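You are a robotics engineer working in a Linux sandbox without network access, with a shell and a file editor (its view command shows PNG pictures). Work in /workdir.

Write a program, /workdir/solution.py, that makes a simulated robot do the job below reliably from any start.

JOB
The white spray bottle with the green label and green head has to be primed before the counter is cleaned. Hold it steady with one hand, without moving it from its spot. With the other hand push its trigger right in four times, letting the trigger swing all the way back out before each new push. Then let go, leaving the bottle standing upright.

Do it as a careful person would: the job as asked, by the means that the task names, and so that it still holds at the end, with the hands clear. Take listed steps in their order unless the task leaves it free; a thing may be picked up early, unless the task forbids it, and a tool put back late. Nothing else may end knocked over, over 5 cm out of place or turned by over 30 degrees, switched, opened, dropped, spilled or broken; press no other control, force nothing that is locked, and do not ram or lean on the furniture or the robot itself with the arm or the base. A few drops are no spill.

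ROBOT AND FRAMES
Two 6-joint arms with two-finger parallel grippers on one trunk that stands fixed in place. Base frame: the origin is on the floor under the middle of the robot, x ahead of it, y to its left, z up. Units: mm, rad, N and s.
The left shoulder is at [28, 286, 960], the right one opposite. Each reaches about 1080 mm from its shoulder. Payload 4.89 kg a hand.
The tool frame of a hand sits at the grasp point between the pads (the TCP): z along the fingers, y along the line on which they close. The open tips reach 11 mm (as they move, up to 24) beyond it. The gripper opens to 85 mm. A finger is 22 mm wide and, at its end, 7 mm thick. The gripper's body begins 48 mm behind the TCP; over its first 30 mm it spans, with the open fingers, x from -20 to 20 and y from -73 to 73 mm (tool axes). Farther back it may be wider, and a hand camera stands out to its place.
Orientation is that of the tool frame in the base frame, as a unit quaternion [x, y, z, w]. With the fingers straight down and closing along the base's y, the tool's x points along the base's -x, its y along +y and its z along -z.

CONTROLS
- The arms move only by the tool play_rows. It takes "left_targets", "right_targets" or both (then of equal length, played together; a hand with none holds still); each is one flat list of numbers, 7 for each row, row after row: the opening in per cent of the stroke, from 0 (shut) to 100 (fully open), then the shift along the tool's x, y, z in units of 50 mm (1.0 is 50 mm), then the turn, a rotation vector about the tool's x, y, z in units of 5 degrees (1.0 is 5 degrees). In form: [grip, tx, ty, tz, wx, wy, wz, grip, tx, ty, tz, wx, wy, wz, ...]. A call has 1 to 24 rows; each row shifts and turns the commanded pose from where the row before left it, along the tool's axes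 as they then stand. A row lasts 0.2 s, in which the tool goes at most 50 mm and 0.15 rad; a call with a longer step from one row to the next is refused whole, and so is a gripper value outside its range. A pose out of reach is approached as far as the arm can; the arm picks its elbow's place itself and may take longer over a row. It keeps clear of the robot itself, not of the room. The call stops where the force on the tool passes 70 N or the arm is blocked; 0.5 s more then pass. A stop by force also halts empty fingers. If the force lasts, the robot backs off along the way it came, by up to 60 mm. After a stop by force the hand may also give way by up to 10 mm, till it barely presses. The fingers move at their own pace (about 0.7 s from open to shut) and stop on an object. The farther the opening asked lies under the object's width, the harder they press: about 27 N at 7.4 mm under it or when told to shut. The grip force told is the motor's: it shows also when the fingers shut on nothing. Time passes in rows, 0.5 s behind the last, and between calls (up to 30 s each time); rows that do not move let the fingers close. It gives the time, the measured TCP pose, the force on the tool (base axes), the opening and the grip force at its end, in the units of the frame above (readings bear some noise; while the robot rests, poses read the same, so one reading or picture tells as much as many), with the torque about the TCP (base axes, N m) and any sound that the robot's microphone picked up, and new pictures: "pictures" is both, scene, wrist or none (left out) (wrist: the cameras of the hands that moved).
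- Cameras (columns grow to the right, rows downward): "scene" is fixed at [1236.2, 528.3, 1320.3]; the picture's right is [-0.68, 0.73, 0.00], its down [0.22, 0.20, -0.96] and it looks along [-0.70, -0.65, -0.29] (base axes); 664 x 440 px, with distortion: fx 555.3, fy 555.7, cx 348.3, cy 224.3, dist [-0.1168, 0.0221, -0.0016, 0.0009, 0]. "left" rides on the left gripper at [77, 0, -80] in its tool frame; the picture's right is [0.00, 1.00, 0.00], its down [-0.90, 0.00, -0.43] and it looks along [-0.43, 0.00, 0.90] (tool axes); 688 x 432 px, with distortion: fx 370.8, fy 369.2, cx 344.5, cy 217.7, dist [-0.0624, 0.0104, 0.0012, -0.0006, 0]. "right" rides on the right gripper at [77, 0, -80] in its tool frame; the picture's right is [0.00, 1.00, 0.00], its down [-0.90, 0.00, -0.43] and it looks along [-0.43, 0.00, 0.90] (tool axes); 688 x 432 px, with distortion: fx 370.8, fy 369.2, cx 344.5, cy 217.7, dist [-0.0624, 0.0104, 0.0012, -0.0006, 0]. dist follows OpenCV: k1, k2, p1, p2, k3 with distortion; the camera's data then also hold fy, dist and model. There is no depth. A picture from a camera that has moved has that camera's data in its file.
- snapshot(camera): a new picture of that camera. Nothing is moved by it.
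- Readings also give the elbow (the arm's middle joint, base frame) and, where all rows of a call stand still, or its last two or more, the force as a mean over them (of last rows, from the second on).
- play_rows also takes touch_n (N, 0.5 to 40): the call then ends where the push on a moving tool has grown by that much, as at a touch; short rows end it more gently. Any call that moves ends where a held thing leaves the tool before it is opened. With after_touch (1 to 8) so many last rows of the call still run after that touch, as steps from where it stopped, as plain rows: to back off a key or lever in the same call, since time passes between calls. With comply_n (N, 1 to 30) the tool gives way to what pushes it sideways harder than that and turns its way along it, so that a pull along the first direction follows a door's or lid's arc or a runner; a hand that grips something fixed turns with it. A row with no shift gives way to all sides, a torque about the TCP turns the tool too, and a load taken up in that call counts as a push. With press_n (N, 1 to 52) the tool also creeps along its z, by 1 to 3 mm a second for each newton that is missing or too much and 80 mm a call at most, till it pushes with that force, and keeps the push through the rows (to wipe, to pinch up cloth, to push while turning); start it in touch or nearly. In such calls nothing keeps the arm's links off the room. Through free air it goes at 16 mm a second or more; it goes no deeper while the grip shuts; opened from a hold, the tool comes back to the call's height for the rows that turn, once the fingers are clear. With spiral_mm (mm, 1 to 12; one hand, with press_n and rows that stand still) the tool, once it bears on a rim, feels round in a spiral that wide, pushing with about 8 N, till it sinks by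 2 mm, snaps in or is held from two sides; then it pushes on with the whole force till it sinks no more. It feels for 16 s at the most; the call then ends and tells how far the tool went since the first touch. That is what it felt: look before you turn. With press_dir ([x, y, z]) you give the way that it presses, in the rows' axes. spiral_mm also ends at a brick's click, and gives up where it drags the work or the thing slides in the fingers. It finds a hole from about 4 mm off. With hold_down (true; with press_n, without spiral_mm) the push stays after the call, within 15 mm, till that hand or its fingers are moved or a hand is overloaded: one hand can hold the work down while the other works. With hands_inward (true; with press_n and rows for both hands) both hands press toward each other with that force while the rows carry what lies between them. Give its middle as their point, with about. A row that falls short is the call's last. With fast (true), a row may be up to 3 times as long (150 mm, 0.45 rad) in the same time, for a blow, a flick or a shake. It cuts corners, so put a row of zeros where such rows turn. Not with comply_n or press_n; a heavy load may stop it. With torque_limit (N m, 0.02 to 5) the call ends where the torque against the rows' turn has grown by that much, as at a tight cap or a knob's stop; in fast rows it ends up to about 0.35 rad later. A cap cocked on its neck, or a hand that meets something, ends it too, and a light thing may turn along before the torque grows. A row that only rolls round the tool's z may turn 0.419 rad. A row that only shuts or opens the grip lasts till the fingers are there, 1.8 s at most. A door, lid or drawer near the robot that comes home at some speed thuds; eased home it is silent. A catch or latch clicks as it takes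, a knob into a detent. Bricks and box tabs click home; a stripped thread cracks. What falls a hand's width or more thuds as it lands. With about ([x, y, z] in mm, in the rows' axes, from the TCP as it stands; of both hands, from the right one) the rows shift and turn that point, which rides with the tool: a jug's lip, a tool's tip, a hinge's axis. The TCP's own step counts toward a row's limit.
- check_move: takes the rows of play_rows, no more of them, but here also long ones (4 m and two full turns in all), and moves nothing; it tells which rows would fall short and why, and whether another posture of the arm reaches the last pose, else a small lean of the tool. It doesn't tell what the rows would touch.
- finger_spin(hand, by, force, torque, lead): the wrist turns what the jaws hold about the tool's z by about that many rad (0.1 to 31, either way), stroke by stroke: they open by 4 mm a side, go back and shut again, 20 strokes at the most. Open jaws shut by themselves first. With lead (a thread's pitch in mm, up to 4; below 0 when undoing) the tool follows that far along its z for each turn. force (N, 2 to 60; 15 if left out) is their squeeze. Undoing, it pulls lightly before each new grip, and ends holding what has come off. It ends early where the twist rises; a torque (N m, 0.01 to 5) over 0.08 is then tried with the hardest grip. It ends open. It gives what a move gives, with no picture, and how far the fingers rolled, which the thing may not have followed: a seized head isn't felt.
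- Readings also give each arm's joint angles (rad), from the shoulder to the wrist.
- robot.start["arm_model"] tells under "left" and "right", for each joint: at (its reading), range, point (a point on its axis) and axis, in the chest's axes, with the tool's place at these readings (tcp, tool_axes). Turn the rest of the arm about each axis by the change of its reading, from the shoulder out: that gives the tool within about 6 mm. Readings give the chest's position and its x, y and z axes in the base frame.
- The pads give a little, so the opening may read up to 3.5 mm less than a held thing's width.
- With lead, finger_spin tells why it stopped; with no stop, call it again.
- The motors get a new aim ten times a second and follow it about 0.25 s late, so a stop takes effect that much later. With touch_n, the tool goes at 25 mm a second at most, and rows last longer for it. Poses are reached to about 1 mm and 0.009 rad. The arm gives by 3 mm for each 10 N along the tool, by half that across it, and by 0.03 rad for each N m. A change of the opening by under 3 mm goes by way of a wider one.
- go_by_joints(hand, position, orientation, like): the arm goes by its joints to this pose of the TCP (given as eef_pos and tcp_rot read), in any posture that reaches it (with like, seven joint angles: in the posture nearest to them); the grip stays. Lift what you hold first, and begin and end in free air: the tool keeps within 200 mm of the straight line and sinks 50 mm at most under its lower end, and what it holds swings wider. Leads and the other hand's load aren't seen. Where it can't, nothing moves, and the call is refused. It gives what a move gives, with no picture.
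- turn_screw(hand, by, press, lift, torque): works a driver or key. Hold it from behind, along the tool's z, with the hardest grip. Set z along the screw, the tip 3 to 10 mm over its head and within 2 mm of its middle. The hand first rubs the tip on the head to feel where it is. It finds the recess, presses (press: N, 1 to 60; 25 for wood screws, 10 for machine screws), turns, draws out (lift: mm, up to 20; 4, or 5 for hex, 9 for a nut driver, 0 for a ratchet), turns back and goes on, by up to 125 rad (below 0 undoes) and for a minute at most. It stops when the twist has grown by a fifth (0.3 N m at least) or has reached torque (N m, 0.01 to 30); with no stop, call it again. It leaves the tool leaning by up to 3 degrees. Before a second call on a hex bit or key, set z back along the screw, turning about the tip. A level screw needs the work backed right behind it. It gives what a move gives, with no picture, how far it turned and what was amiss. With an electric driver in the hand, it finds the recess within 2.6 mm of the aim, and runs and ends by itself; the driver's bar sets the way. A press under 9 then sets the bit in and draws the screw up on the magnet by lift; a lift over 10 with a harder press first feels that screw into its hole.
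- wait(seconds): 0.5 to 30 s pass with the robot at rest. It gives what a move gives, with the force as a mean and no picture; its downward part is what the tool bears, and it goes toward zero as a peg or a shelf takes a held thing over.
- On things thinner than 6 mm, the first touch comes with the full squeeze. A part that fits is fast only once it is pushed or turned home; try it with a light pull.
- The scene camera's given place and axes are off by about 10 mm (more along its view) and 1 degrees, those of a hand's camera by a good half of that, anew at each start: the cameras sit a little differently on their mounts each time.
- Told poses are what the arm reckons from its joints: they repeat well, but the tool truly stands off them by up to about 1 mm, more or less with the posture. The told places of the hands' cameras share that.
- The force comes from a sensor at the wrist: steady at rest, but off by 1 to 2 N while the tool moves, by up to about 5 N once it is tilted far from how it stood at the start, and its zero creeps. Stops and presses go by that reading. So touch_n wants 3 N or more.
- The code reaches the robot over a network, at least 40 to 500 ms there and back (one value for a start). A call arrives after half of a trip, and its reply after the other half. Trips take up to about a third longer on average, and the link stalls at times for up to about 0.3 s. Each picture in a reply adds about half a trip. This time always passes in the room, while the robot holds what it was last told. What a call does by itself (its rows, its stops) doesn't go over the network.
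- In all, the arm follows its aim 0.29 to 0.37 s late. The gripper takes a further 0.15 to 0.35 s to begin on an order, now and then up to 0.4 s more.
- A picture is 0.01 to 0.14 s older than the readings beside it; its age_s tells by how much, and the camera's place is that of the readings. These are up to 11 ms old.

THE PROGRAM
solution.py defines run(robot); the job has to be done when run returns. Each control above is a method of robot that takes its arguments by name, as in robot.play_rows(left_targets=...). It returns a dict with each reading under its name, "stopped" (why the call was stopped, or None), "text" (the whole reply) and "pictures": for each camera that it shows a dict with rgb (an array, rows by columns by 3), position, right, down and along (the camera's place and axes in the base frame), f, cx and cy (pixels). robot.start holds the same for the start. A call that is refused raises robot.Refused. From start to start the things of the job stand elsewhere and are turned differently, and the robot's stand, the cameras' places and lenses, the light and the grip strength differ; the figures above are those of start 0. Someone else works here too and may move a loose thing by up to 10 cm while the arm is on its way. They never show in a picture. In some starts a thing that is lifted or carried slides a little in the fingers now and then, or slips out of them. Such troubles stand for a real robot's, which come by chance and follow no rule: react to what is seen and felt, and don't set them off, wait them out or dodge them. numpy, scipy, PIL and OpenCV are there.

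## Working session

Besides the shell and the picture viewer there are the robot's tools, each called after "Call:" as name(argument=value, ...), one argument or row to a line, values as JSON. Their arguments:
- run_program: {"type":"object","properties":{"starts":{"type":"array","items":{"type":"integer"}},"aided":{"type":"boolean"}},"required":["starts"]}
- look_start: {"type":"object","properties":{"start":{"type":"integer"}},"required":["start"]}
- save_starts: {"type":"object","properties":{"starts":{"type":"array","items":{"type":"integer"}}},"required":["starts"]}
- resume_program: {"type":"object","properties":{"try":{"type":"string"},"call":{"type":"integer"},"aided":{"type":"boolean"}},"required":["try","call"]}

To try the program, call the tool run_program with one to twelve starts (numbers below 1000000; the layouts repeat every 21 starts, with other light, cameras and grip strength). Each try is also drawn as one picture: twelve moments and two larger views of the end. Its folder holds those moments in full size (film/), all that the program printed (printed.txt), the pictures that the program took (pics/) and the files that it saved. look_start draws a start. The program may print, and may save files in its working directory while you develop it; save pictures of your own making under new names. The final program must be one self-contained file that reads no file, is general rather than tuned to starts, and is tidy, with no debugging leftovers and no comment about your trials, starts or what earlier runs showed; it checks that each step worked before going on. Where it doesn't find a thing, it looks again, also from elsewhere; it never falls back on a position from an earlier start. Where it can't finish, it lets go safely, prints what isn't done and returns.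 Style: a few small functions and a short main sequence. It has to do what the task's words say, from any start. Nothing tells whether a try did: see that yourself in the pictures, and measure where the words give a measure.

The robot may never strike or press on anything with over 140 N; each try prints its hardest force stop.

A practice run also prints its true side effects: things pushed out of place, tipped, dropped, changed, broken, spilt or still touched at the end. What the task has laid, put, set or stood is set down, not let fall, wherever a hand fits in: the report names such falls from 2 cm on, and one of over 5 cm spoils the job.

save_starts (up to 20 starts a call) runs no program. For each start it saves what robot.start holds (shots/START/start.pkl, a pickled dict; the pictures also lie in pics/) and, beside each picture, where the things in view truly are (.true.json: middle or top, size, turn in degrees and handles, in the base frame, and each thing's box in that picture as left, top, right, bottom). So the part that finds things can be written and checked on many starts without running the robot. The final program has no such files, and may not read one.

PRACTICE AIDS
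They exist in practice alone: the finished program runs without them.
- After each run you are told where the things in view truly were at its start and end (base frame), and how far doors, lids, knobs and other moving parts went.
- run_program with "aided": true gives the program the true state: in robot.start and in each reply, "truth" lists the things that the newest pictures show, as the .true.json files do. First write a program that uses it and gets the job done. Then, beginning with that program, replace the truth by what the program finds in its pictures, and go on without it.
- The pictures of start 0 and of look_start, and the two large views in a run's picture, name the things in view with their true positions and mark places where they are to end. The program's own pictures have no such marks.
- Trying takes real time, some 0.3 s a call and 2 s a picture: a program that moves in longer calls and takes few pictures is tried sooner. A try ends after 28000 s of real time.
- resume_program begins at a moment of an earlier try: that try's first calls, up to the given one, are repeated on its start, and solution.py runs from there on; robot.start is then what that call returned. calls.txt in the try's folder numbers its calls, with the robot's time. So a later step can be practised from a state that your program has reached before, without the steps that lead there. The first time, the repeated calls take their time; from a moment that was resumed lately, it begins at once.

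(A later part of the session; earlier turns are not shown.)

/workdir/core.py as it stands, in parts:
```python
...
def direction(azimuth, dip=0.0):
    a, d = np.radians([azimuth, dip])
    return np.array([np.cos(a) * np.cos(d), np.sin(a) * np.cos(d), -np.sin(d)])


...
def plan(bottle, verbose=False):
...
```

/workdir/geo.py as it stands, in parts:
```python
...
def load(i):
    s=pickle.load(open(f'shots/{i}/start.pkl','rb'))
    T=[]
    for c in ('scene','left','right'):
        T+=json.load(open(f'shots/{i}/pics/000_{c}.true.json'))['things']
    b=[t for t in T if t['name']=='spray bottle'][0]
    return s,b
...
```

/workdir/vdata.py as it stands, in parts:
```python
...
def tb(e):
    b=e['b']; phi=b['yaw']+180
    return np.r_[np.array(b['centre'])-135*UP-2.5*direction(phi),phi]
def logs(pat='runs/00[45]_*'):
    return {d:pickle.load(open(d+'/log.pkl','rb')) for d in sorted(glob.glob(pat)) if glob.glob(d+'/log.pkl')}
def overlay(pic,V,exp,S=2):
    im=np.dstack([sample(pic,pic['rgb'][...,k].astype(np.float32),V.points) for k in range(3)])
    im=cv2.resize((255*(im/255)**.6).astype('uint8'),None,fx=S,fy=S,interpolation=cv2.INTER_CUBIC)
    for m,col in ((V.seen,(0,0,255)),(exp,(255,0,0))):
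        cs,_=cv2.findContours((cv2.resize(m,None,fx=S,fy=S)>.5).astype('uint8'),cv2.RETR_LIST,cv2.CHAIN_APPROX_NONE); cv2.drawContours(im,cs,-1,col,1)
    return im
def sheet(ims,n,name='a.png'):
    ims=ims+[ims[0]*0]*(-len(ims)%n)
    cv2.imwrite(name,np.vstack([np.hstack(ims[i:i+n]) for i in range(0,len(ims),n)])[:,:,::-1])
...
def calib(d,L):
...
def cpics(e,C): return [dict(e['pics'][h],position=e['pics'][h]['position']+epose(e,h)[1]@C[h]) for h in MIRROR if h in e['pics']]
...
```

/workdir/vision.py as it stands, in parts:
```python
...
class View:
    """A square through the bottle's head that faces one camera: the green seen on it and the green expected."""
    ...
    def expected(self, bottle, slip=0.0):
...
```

View /workdir/a.png

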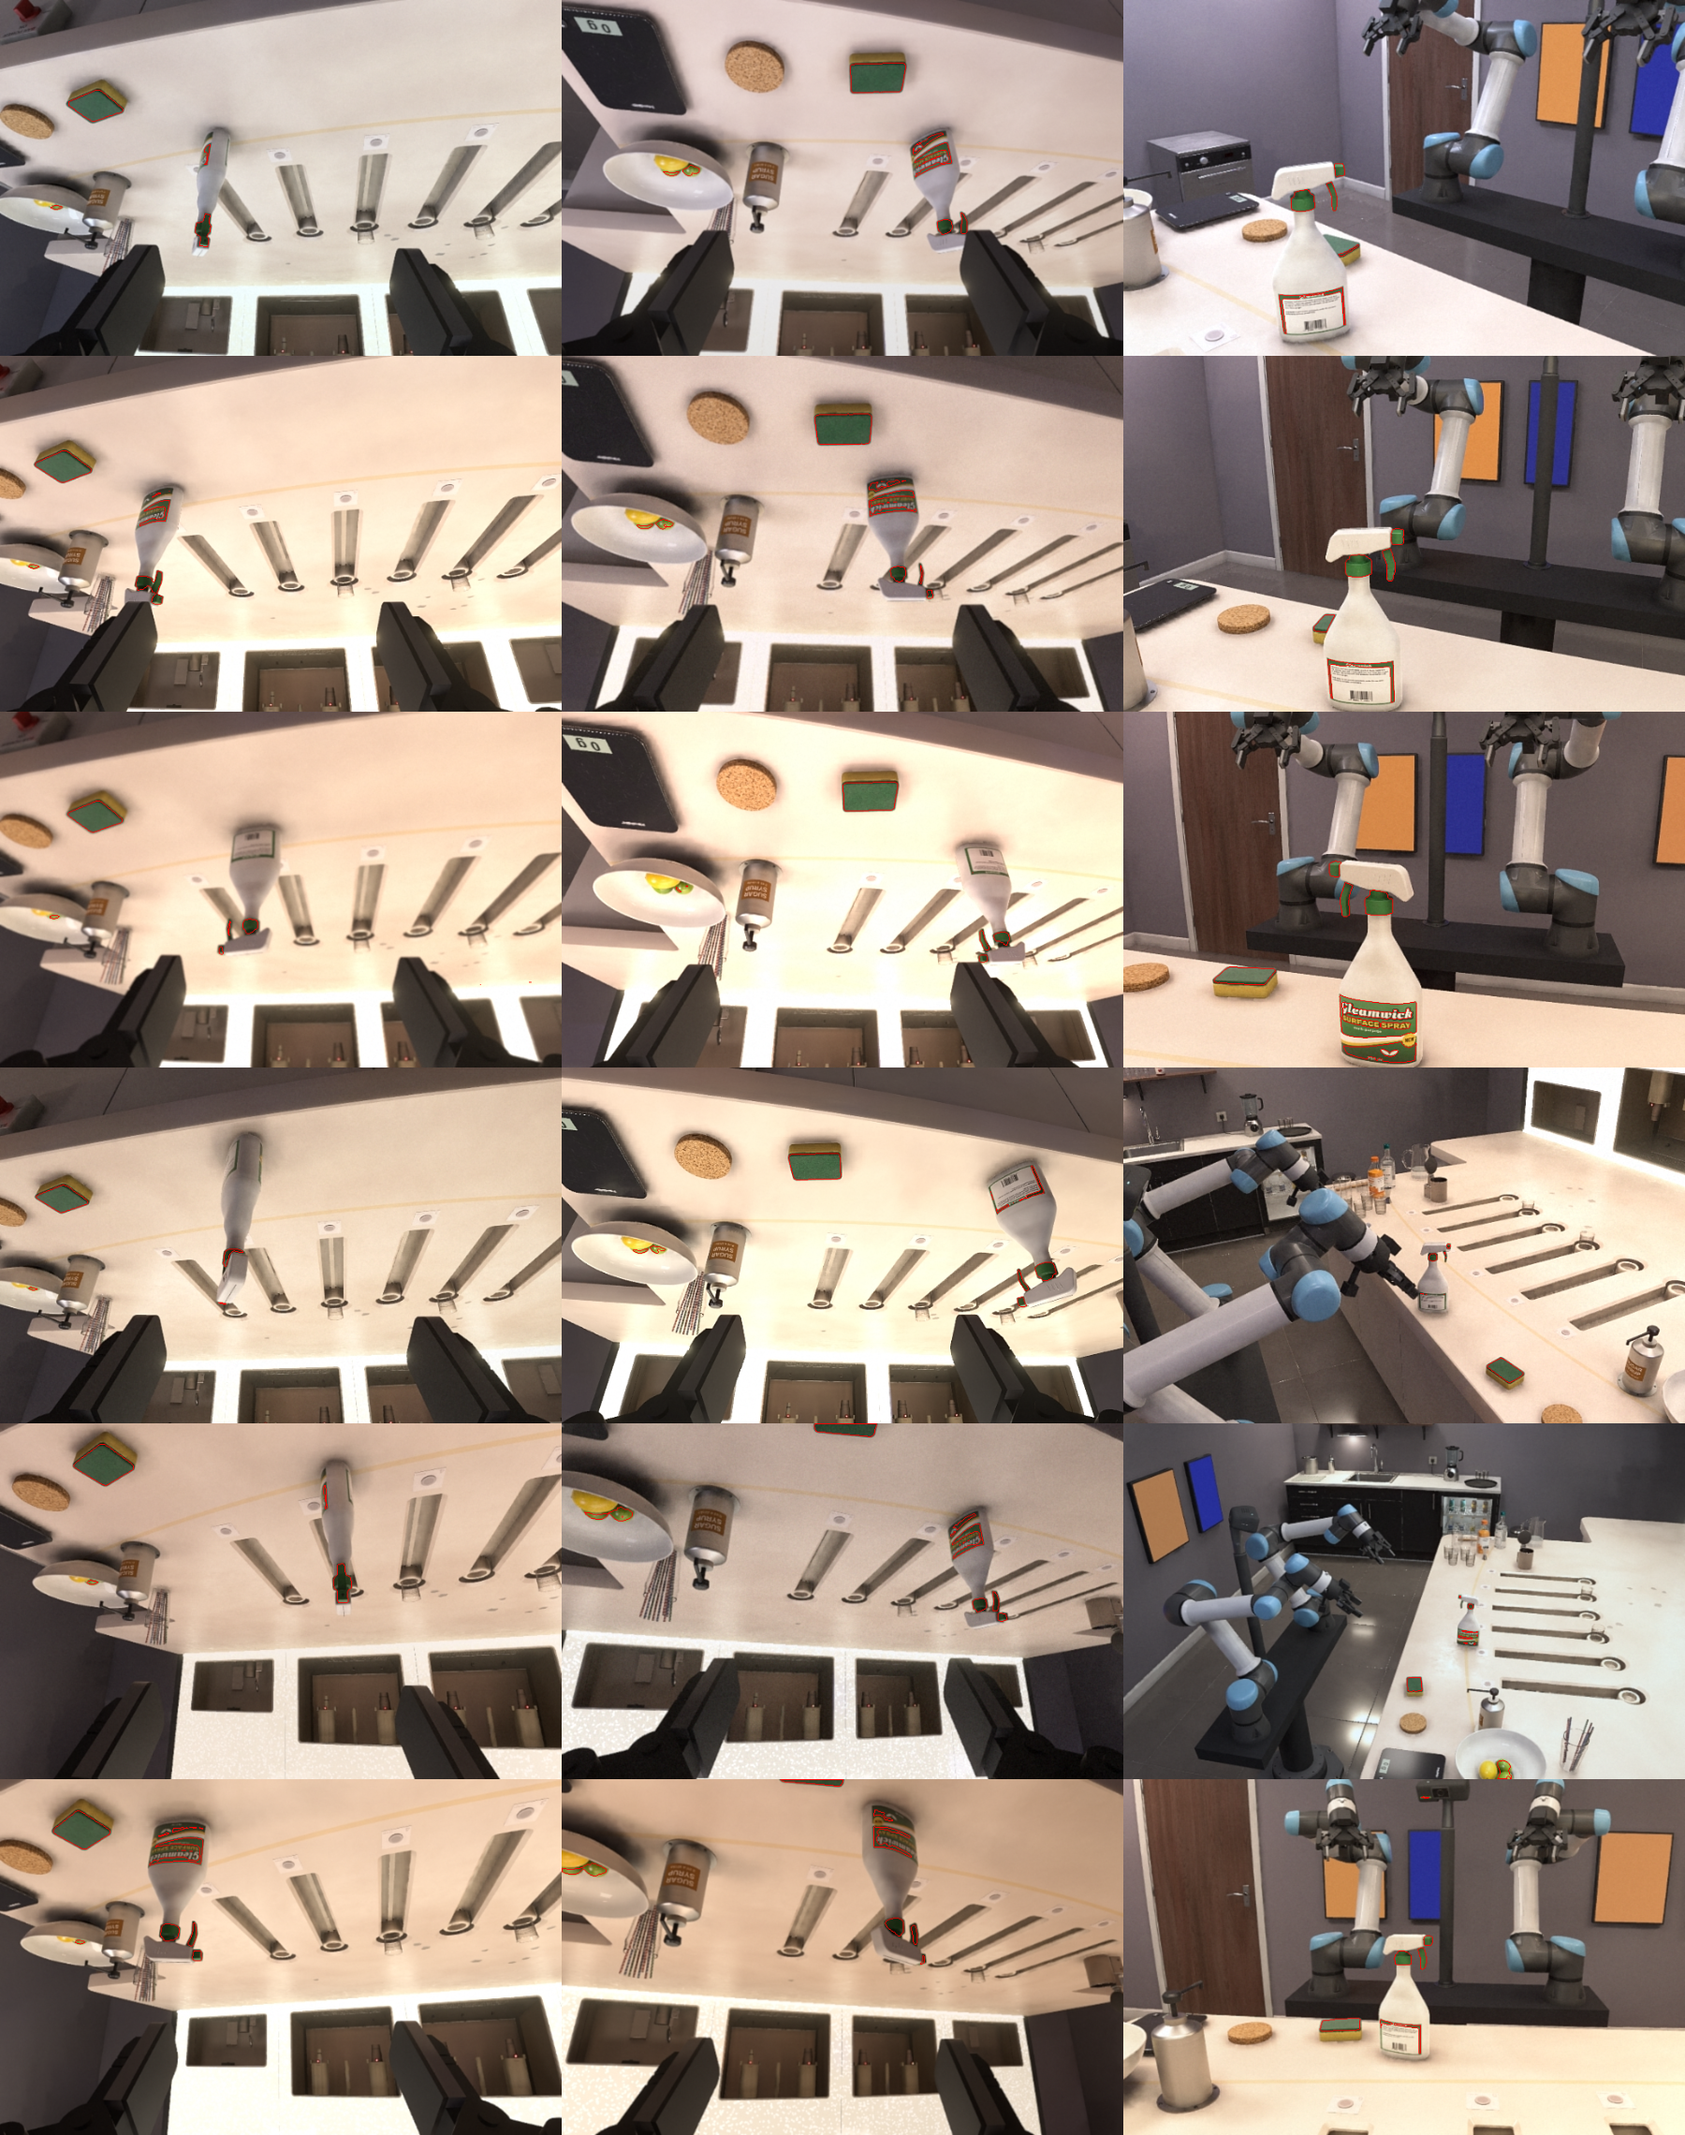

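```bash
cd /workdir && cat > tpre.py <<'E'
from vdata import *
ims=[]
for d,L in logs(sys.argv[1]).items():
    es=[e for e in L if e['tag']==sys.argv[2]]
    if not es: continue
    e=es[0]; C=calib(d,L)
    for p in cpics(e,C):
        V=View(p,tb(e)); ims.append(overlay(p,V,V.expected(tb(e))))
sheet(ims[:20],5)
E
python tpre.py 'runs/00[45]*' pre; cat runs/005_start7/printed.txt | cut -c1-220 | head -50; cat runs/005_start7/calls.txt | head -30
```

```text
START {'name': 'spray bottle', 'centre': [900.0, -81.0, 1035.0], 'size': [111.0, 58.0, 270.0], 'yaw': -137.0, 'tilt': 0, 'foot_top_z': [900.0, 1170.0]}
LOOK survey 8.2 [900.0, -81.0, 1035.0] -137.0 0 -0.0
score 72 hold right head at [-10.   0. 258.] az -0 dip 60 camx [-0.9 -0.  -0.5] m 44 | push az 75 dip 10 camx [ 0.   0.2 -1. ] m 38 | gap 29
LOOK standoff 20.4 [900.0, -81.0, 1035.0] -137.0 0 -0.0
LOOK in 24.2 [900.0, -81.0, 1035.0] -137.0 0 -0.0
gap 24.0 [-0.96 -1.29  0.05] 33.9
DOWN 1 [0.78 0.34 3.34]
LOOK pre 30.6 [900.0, -81.0, 1035.0] -137.0 0 -0.0
PUSH 16 -12.0 -0.6 [ 7.9 -1.4 -0.2] [-5.7  1.9 -0.7] [[899.0, -82.0, 1035.0], 9.6] [] None
PUSH 18 -12.7 -0.7 [ 8.1 -1.4 -1.1] [-6.   1.6 -0.9] [[899.0, -82.0, 1035.0], 11.4] ['heard: click'] click
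PUSH 20 -14.7 -0.8 [ 9.1 -1.2 -0.7] [-6.5  1.6 -0.8] [[899.0, -82.0, 1035.0], 14.1] [] None
PUSH 22 -15.8 -0.9 [ 9.6 -1.4 -0.8] [-7.1  2.  -0.8] [[899.0, -82.0, 1035.0], 16.4] [] None
PUSH 24 -17.4 -0.9 [10.3 -1.2 -0.2] [-7.3  2.1 -1. ] [[899.0, -82.0, 1035.0], 18.4] [] None
PUSH 25 -18.4 -1.1 [12.1 -2.  -0.4] [-8.7  2.3 -1.4] [[899.0, -82.0, 1035.0], 20.0] [] None
PUSH 27 -18.6 -2.2 [12.9 -2.1 -2.4] [-11.4   2.5  -0.9] [[898.0, -83.0, 1035.0], 20.0] [] None
PUSH 29 -18.8 -2.7 [15.8 -3.  -2. ] [-13.4   2.3  -0.6] [[897.0, -83.0, 1035.0], 20.0] [] None
BACK [-0.1 -0.4 -0.3] [-0.3 -0.2  0.6] [([898.0, -82.0, 1035.0], 0), (-0.0, None)] None
BACK [-0.1 -1.1  0. ] [ 0.2 -0.7  0.6] [([898.0, -82.0, 1035.0], 0), (-0.0, None)] None
BACK [ 0.6 -2.1  0. ] [-0.5 -0.2  0.3] [([898.0, -82.0, 1035.0], 0), (-0.0, None)] None
PUSH 16 -9.7 -1.8 [ 7.2 -2.5  0. ] [-8.7  1.6 -0.5] [[898.0, -83.0, 1035.0], 5.9] [] None
PUSH 18 -11.3 -1.8 [ 8.1 -2.9 -0.2] [-9.1  1.9 -0.7] [[898.0, -83.0, 1035.0], 8.5] [] None
PUSH 20 -12.6 -1.8 [ 8.5 -2.6 -0.8] [-9.5  2.3 -0.7] [[898.0, -83.0, 1035.0], 10.5] ['heard: click'] click
PUSH 22 -14.0 -1.9 [ 9.1 -2.7 -2.4] [-9.8  2.6 -0.8] [[898.0, -83.0, 1035.0], 12.9] [] None
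PUSH 24 -15.9 -1.9 [ 9.7 -1.9 -2.9] [-10.3   2.2  -0.9] [[898.0, -83.0, 1035.0], 15.7] [] None
PUSH 25 -17.1 -1.9 [10.  -3.2 -2.2] [-10.8   2.9  -1. ] [[898.0, -83.0, 1035.0], 17.9] [] None
PUSH 27 -18.2 -2.1 [10.7 -1.5 -2.6] [-11.    1.6  -0.8] [[898.0, -83.0, 1035.0], 19.8] [] None
PUSH 29 -18.5 -2.2 [14.7 -2.1 -2.2] [-12.    2.2  -1. ] [[898.0, -83.0, 1035.0], 20.0] [] None
BACK [ 1.3 -2.1 -0.1] [ 0.2 -0.2  0.2] [([898.0, -82.0, 1035.0], 0), (-0.0, None)] None
LOOK end 96.2 [898.0, -83.0, 1035.0] -137.0 0 -0.0
1 1.2 s play_rows
2 2.6 s play_rows
3 5.4 s play_rows
4 8.2 s play_rows
5 8.3 s snapshot
6 8.5 s snapshot
7 8.7 s snapshot
8 11.2 s play_rows
9 12.3 s play_rows
10 15.9 s play_rows
11 20.4 s play_rows
12 20.6 s snapshot
13 20.7 s snapshot
14 20.9 s snapshot
15 24.2 s play_rows
16 24.3 s snapshot
17 24.5 s snapshot
18 26.6 s play_rows
19 28.2 s play_rows
20 30.6 s play_rows
21 30.7 s snapshot
22 32.2 s play_rows
23 35.0 s play_rows
24 36.4 s play_rows
25 37.8 s play_rows
26 39.2 s play_rows
27 40.6 s play_rows
28 42.0 s play_rows
29 43.5 s play_rows
30 44.9 s play_rows
```

View /workdir/a.png

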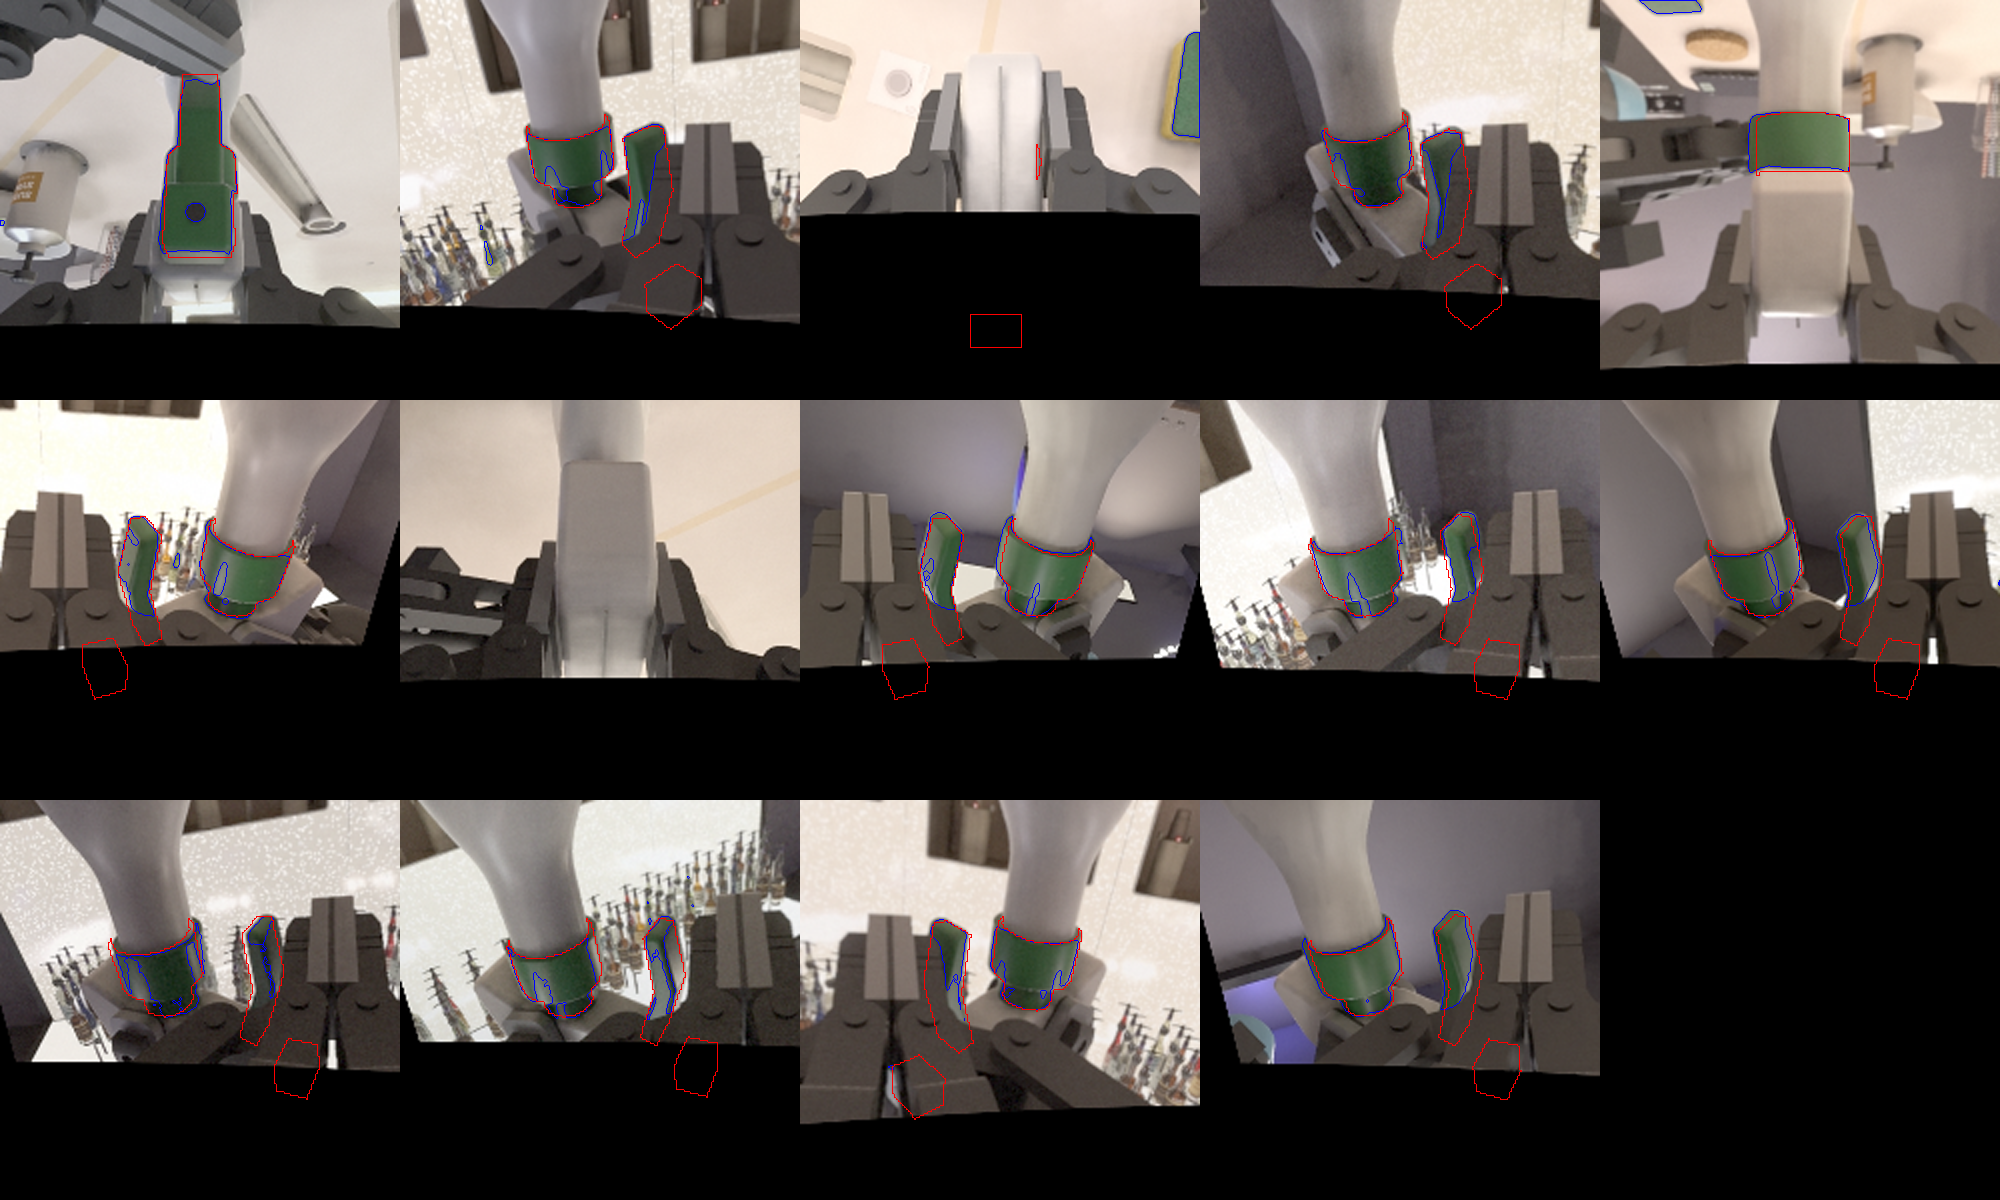

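```bash
cd /workdir && cat geo.py | head -30; cat feas3.py; nproc
```

```text
import pickle,json,numpy as np,cv2
def load(i):
    s=pickle.load(open(f'shots/{i}/start.pkl','rb'))
    T=[]
    for c in ('scene','left','right'):
        T+=json.load(open(f'shots/{i}/pics/000_{c}.true.json'))['things']
    b=[t for t in T if t['name']=='spray bottle'][0]
    return s,b
def proj(p,P):
    P=np.atleast_2d(P)-p['position']
    R=np.array([p['right'],p['down'],p['along']])
    c=P@R.T; x=c[:,0]/c[:,2]; y=c[:,1]/c[:,2]
    k1,k2,p1,p2,k3=p['dist']; r2=x*x+y*y; k=1+k1*r2+k2*r2*r2
    return np.c_[(x*k+2*p1*x*y+p2*(r2+2*x*x))*p['f']+p['cx'],(y*k+p1*(r2+2*y*y)+2*p2*x*y)*p['fy']+p['cy']]
if __name__=='__main__':
    out=[]
    for i in (4,13,10,20):
        s,b=load(i); p=s['pictures']['scene']
        a=np.radians(b['yaw']); u=-np.array([np.cos(a),np.sin(a),0]); c=np.array(b['centre']);c[2]=900
        S=4
        U,Z=np.meshgrid(np.arange(-70,70,1/S),np.arange(290,-20,-1/S))
        P=c+U[...,None]*u+Z[...,None]*np.array([0,0,1])
        px=proj(p,P.reshape(-1,3)).reshape(*U.shape,2).astype(np.float32)
        im=cv2.remap(p['rgb'],px[...,0],px[...,1],cv2.INTER_CUBIC)
        for z in range(0,290,20):
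            cv2.line(im,(0,(290-z)*S),(140*S,(290-z)*S),(0,120,255),1); cv2.putText(im,str(z),(0,(290-z)*S),0,.5,(255,0,0),1)
        for x in range(-60,61,20):
            cv2.line(im,((x+70)*S,0),((x+70)*S,310*S),(0,120,255),1);cv2.putText(im,str(x),((x+70)*S,15),0,.5,(255,255,0),1)
        out.append(im)
    cv2.imwrite('g.png',np.hstack(out)[:,:,::-1])
from core import *
import io,contextlib,sys
for x,y in ((620,0),(800,300),(900,-100),(950,0),(1000,0),(1000,200),(950,-200),(850,-200),(900,420)):
    r=''
    for phi in range(-180,180,20):
        f=io.StringIO()
        try:
            with contextlib.redirect_stdout(f): plan(np.array([x,y,900,phi]),True)
            t=f.getvalue().split(); r+=f' {t[4][0]}{t[1]:>3}'
        except Trouble: r+='  -- '
    print(f'{x:5}{y:5}',r,flush=True)
2
```

```bash
cd /workdir && cat > feas4.py <<'E'
from core import *
import io,contextlib,sys
from geo import load
for i in range(21):
    s,b=load(i); r=''
    for az in range(0,360,45):
        f=io.StringIO()
        c=np.array(b['centre'])+100*direction(az); phi=b['yaw']+180
        try:
            with contextlib.redirect_stdout(f): plan(np.array([c[0],c[1],900,phi]),True)
            t=f.getvalue().split(); r+=f' {t[4][0]}{t[1]:>3}'
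        except Trouble: r+='  -- '
    print(i,b['centre'],b['yaw'],r,flush=True)
E
python feas4.py
```

```text
0 [897.0, 21.0, 1035.0] -32.0  h 46 h 70 h 72 h 73 h 73 h 72 h 69 h 46
1 [859.0, 214.0, 1035.0] -6.0  h 67  --  h 72 h 73 h 73 h 73 h 72 h 72
2 [749.0, 140.0, 1035.0] 148.0  h 73 h 73 h 73 h 74 h 74 h 73 h 72 h 72
3 [755.0, -50.0, 1035.0] -105.0  h 72 h 72 h 72 h 73 h 73 h 73 h 73 h 72
4 [642.0, -63.0, 1035.0] -64.0  h 72 h 73 h 73 h 74 h 74 h 73 h 74 h 72
5 [628.0, -55.0, 1035.0] -32.0  h 73 h 73 h 73 h 74 h 73 h 73 h 73 h 73
6 [818.0, 162.0, 1035.0] 39.0  h 46 h 46 h 69 h 72 h 73 h 72 h 72 h 68
7 [900.0, -81.0, 1035.0] -137.0   --  h 64 h 72 h 72 h 73 h 73 h 66  -- 
8 [780.0, 104.0, 1035.0] 42.0  h 68 h 70 h 71 h 73 h 73 h 73 h 73 h 72
9 [810.0, 31.0, 1035.0] 16.0  h 70 h 71 h 72 h 72 h 73 h 73 h 73 h 72
10 [849.0, -21.0, 1035.0] -66.0  C 51 h 58 h 72 h 73 h 72 h 72 h 63 C 51
11 [870.0, -76.0, 1035.0] -71.0  C 51 C 51 h 70 h 72 h 72 h 70 C 51 C 51
12 [823.0, 4.0, 1035.0] 24.0  h 70 h 70 h 71 h 72 h 73 h 73 h 73 h 72
13 [852.0, 131.0, 1035.0] 92.0  C 56 C 56 h 62 h 72 h 73 h 72 h 71 C 59
14 [780.0, -18.0, 1035.0] -135.0  h 72 h 72 h 71 h 72 h 73 h 73 h 73 h 72
15 [824.0, 320.0, 1035.0] -25.0   --   --   --  h 73 h 74 h 73 h 73 h 72
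16 [873.0, -110.0, 1035.0] -30.0  h 46 h 59 h 72 h 72 h 72 h 71 h 71 h 47
17 [852.0, -32.0, 1035.0] -154.0  h 48 h 65 h 71 h 72 h 72 h 72 h 72 h 48
18 [798.0, 107.0, 1035.0] 83.0  C 56 C 56 h 62 h 73 h 73 h 72 h 71 h 58
19 [655.0, 211.0, 1035.0] 92.0  h 73 h 74 h 74 h 74 h 74 h 74 h 74 h 73
20 [647.0, 58.0, 1035.0] 89.0  h 72 h 73 h 74 h 74 h 74 h 74 h 73 h 72
```

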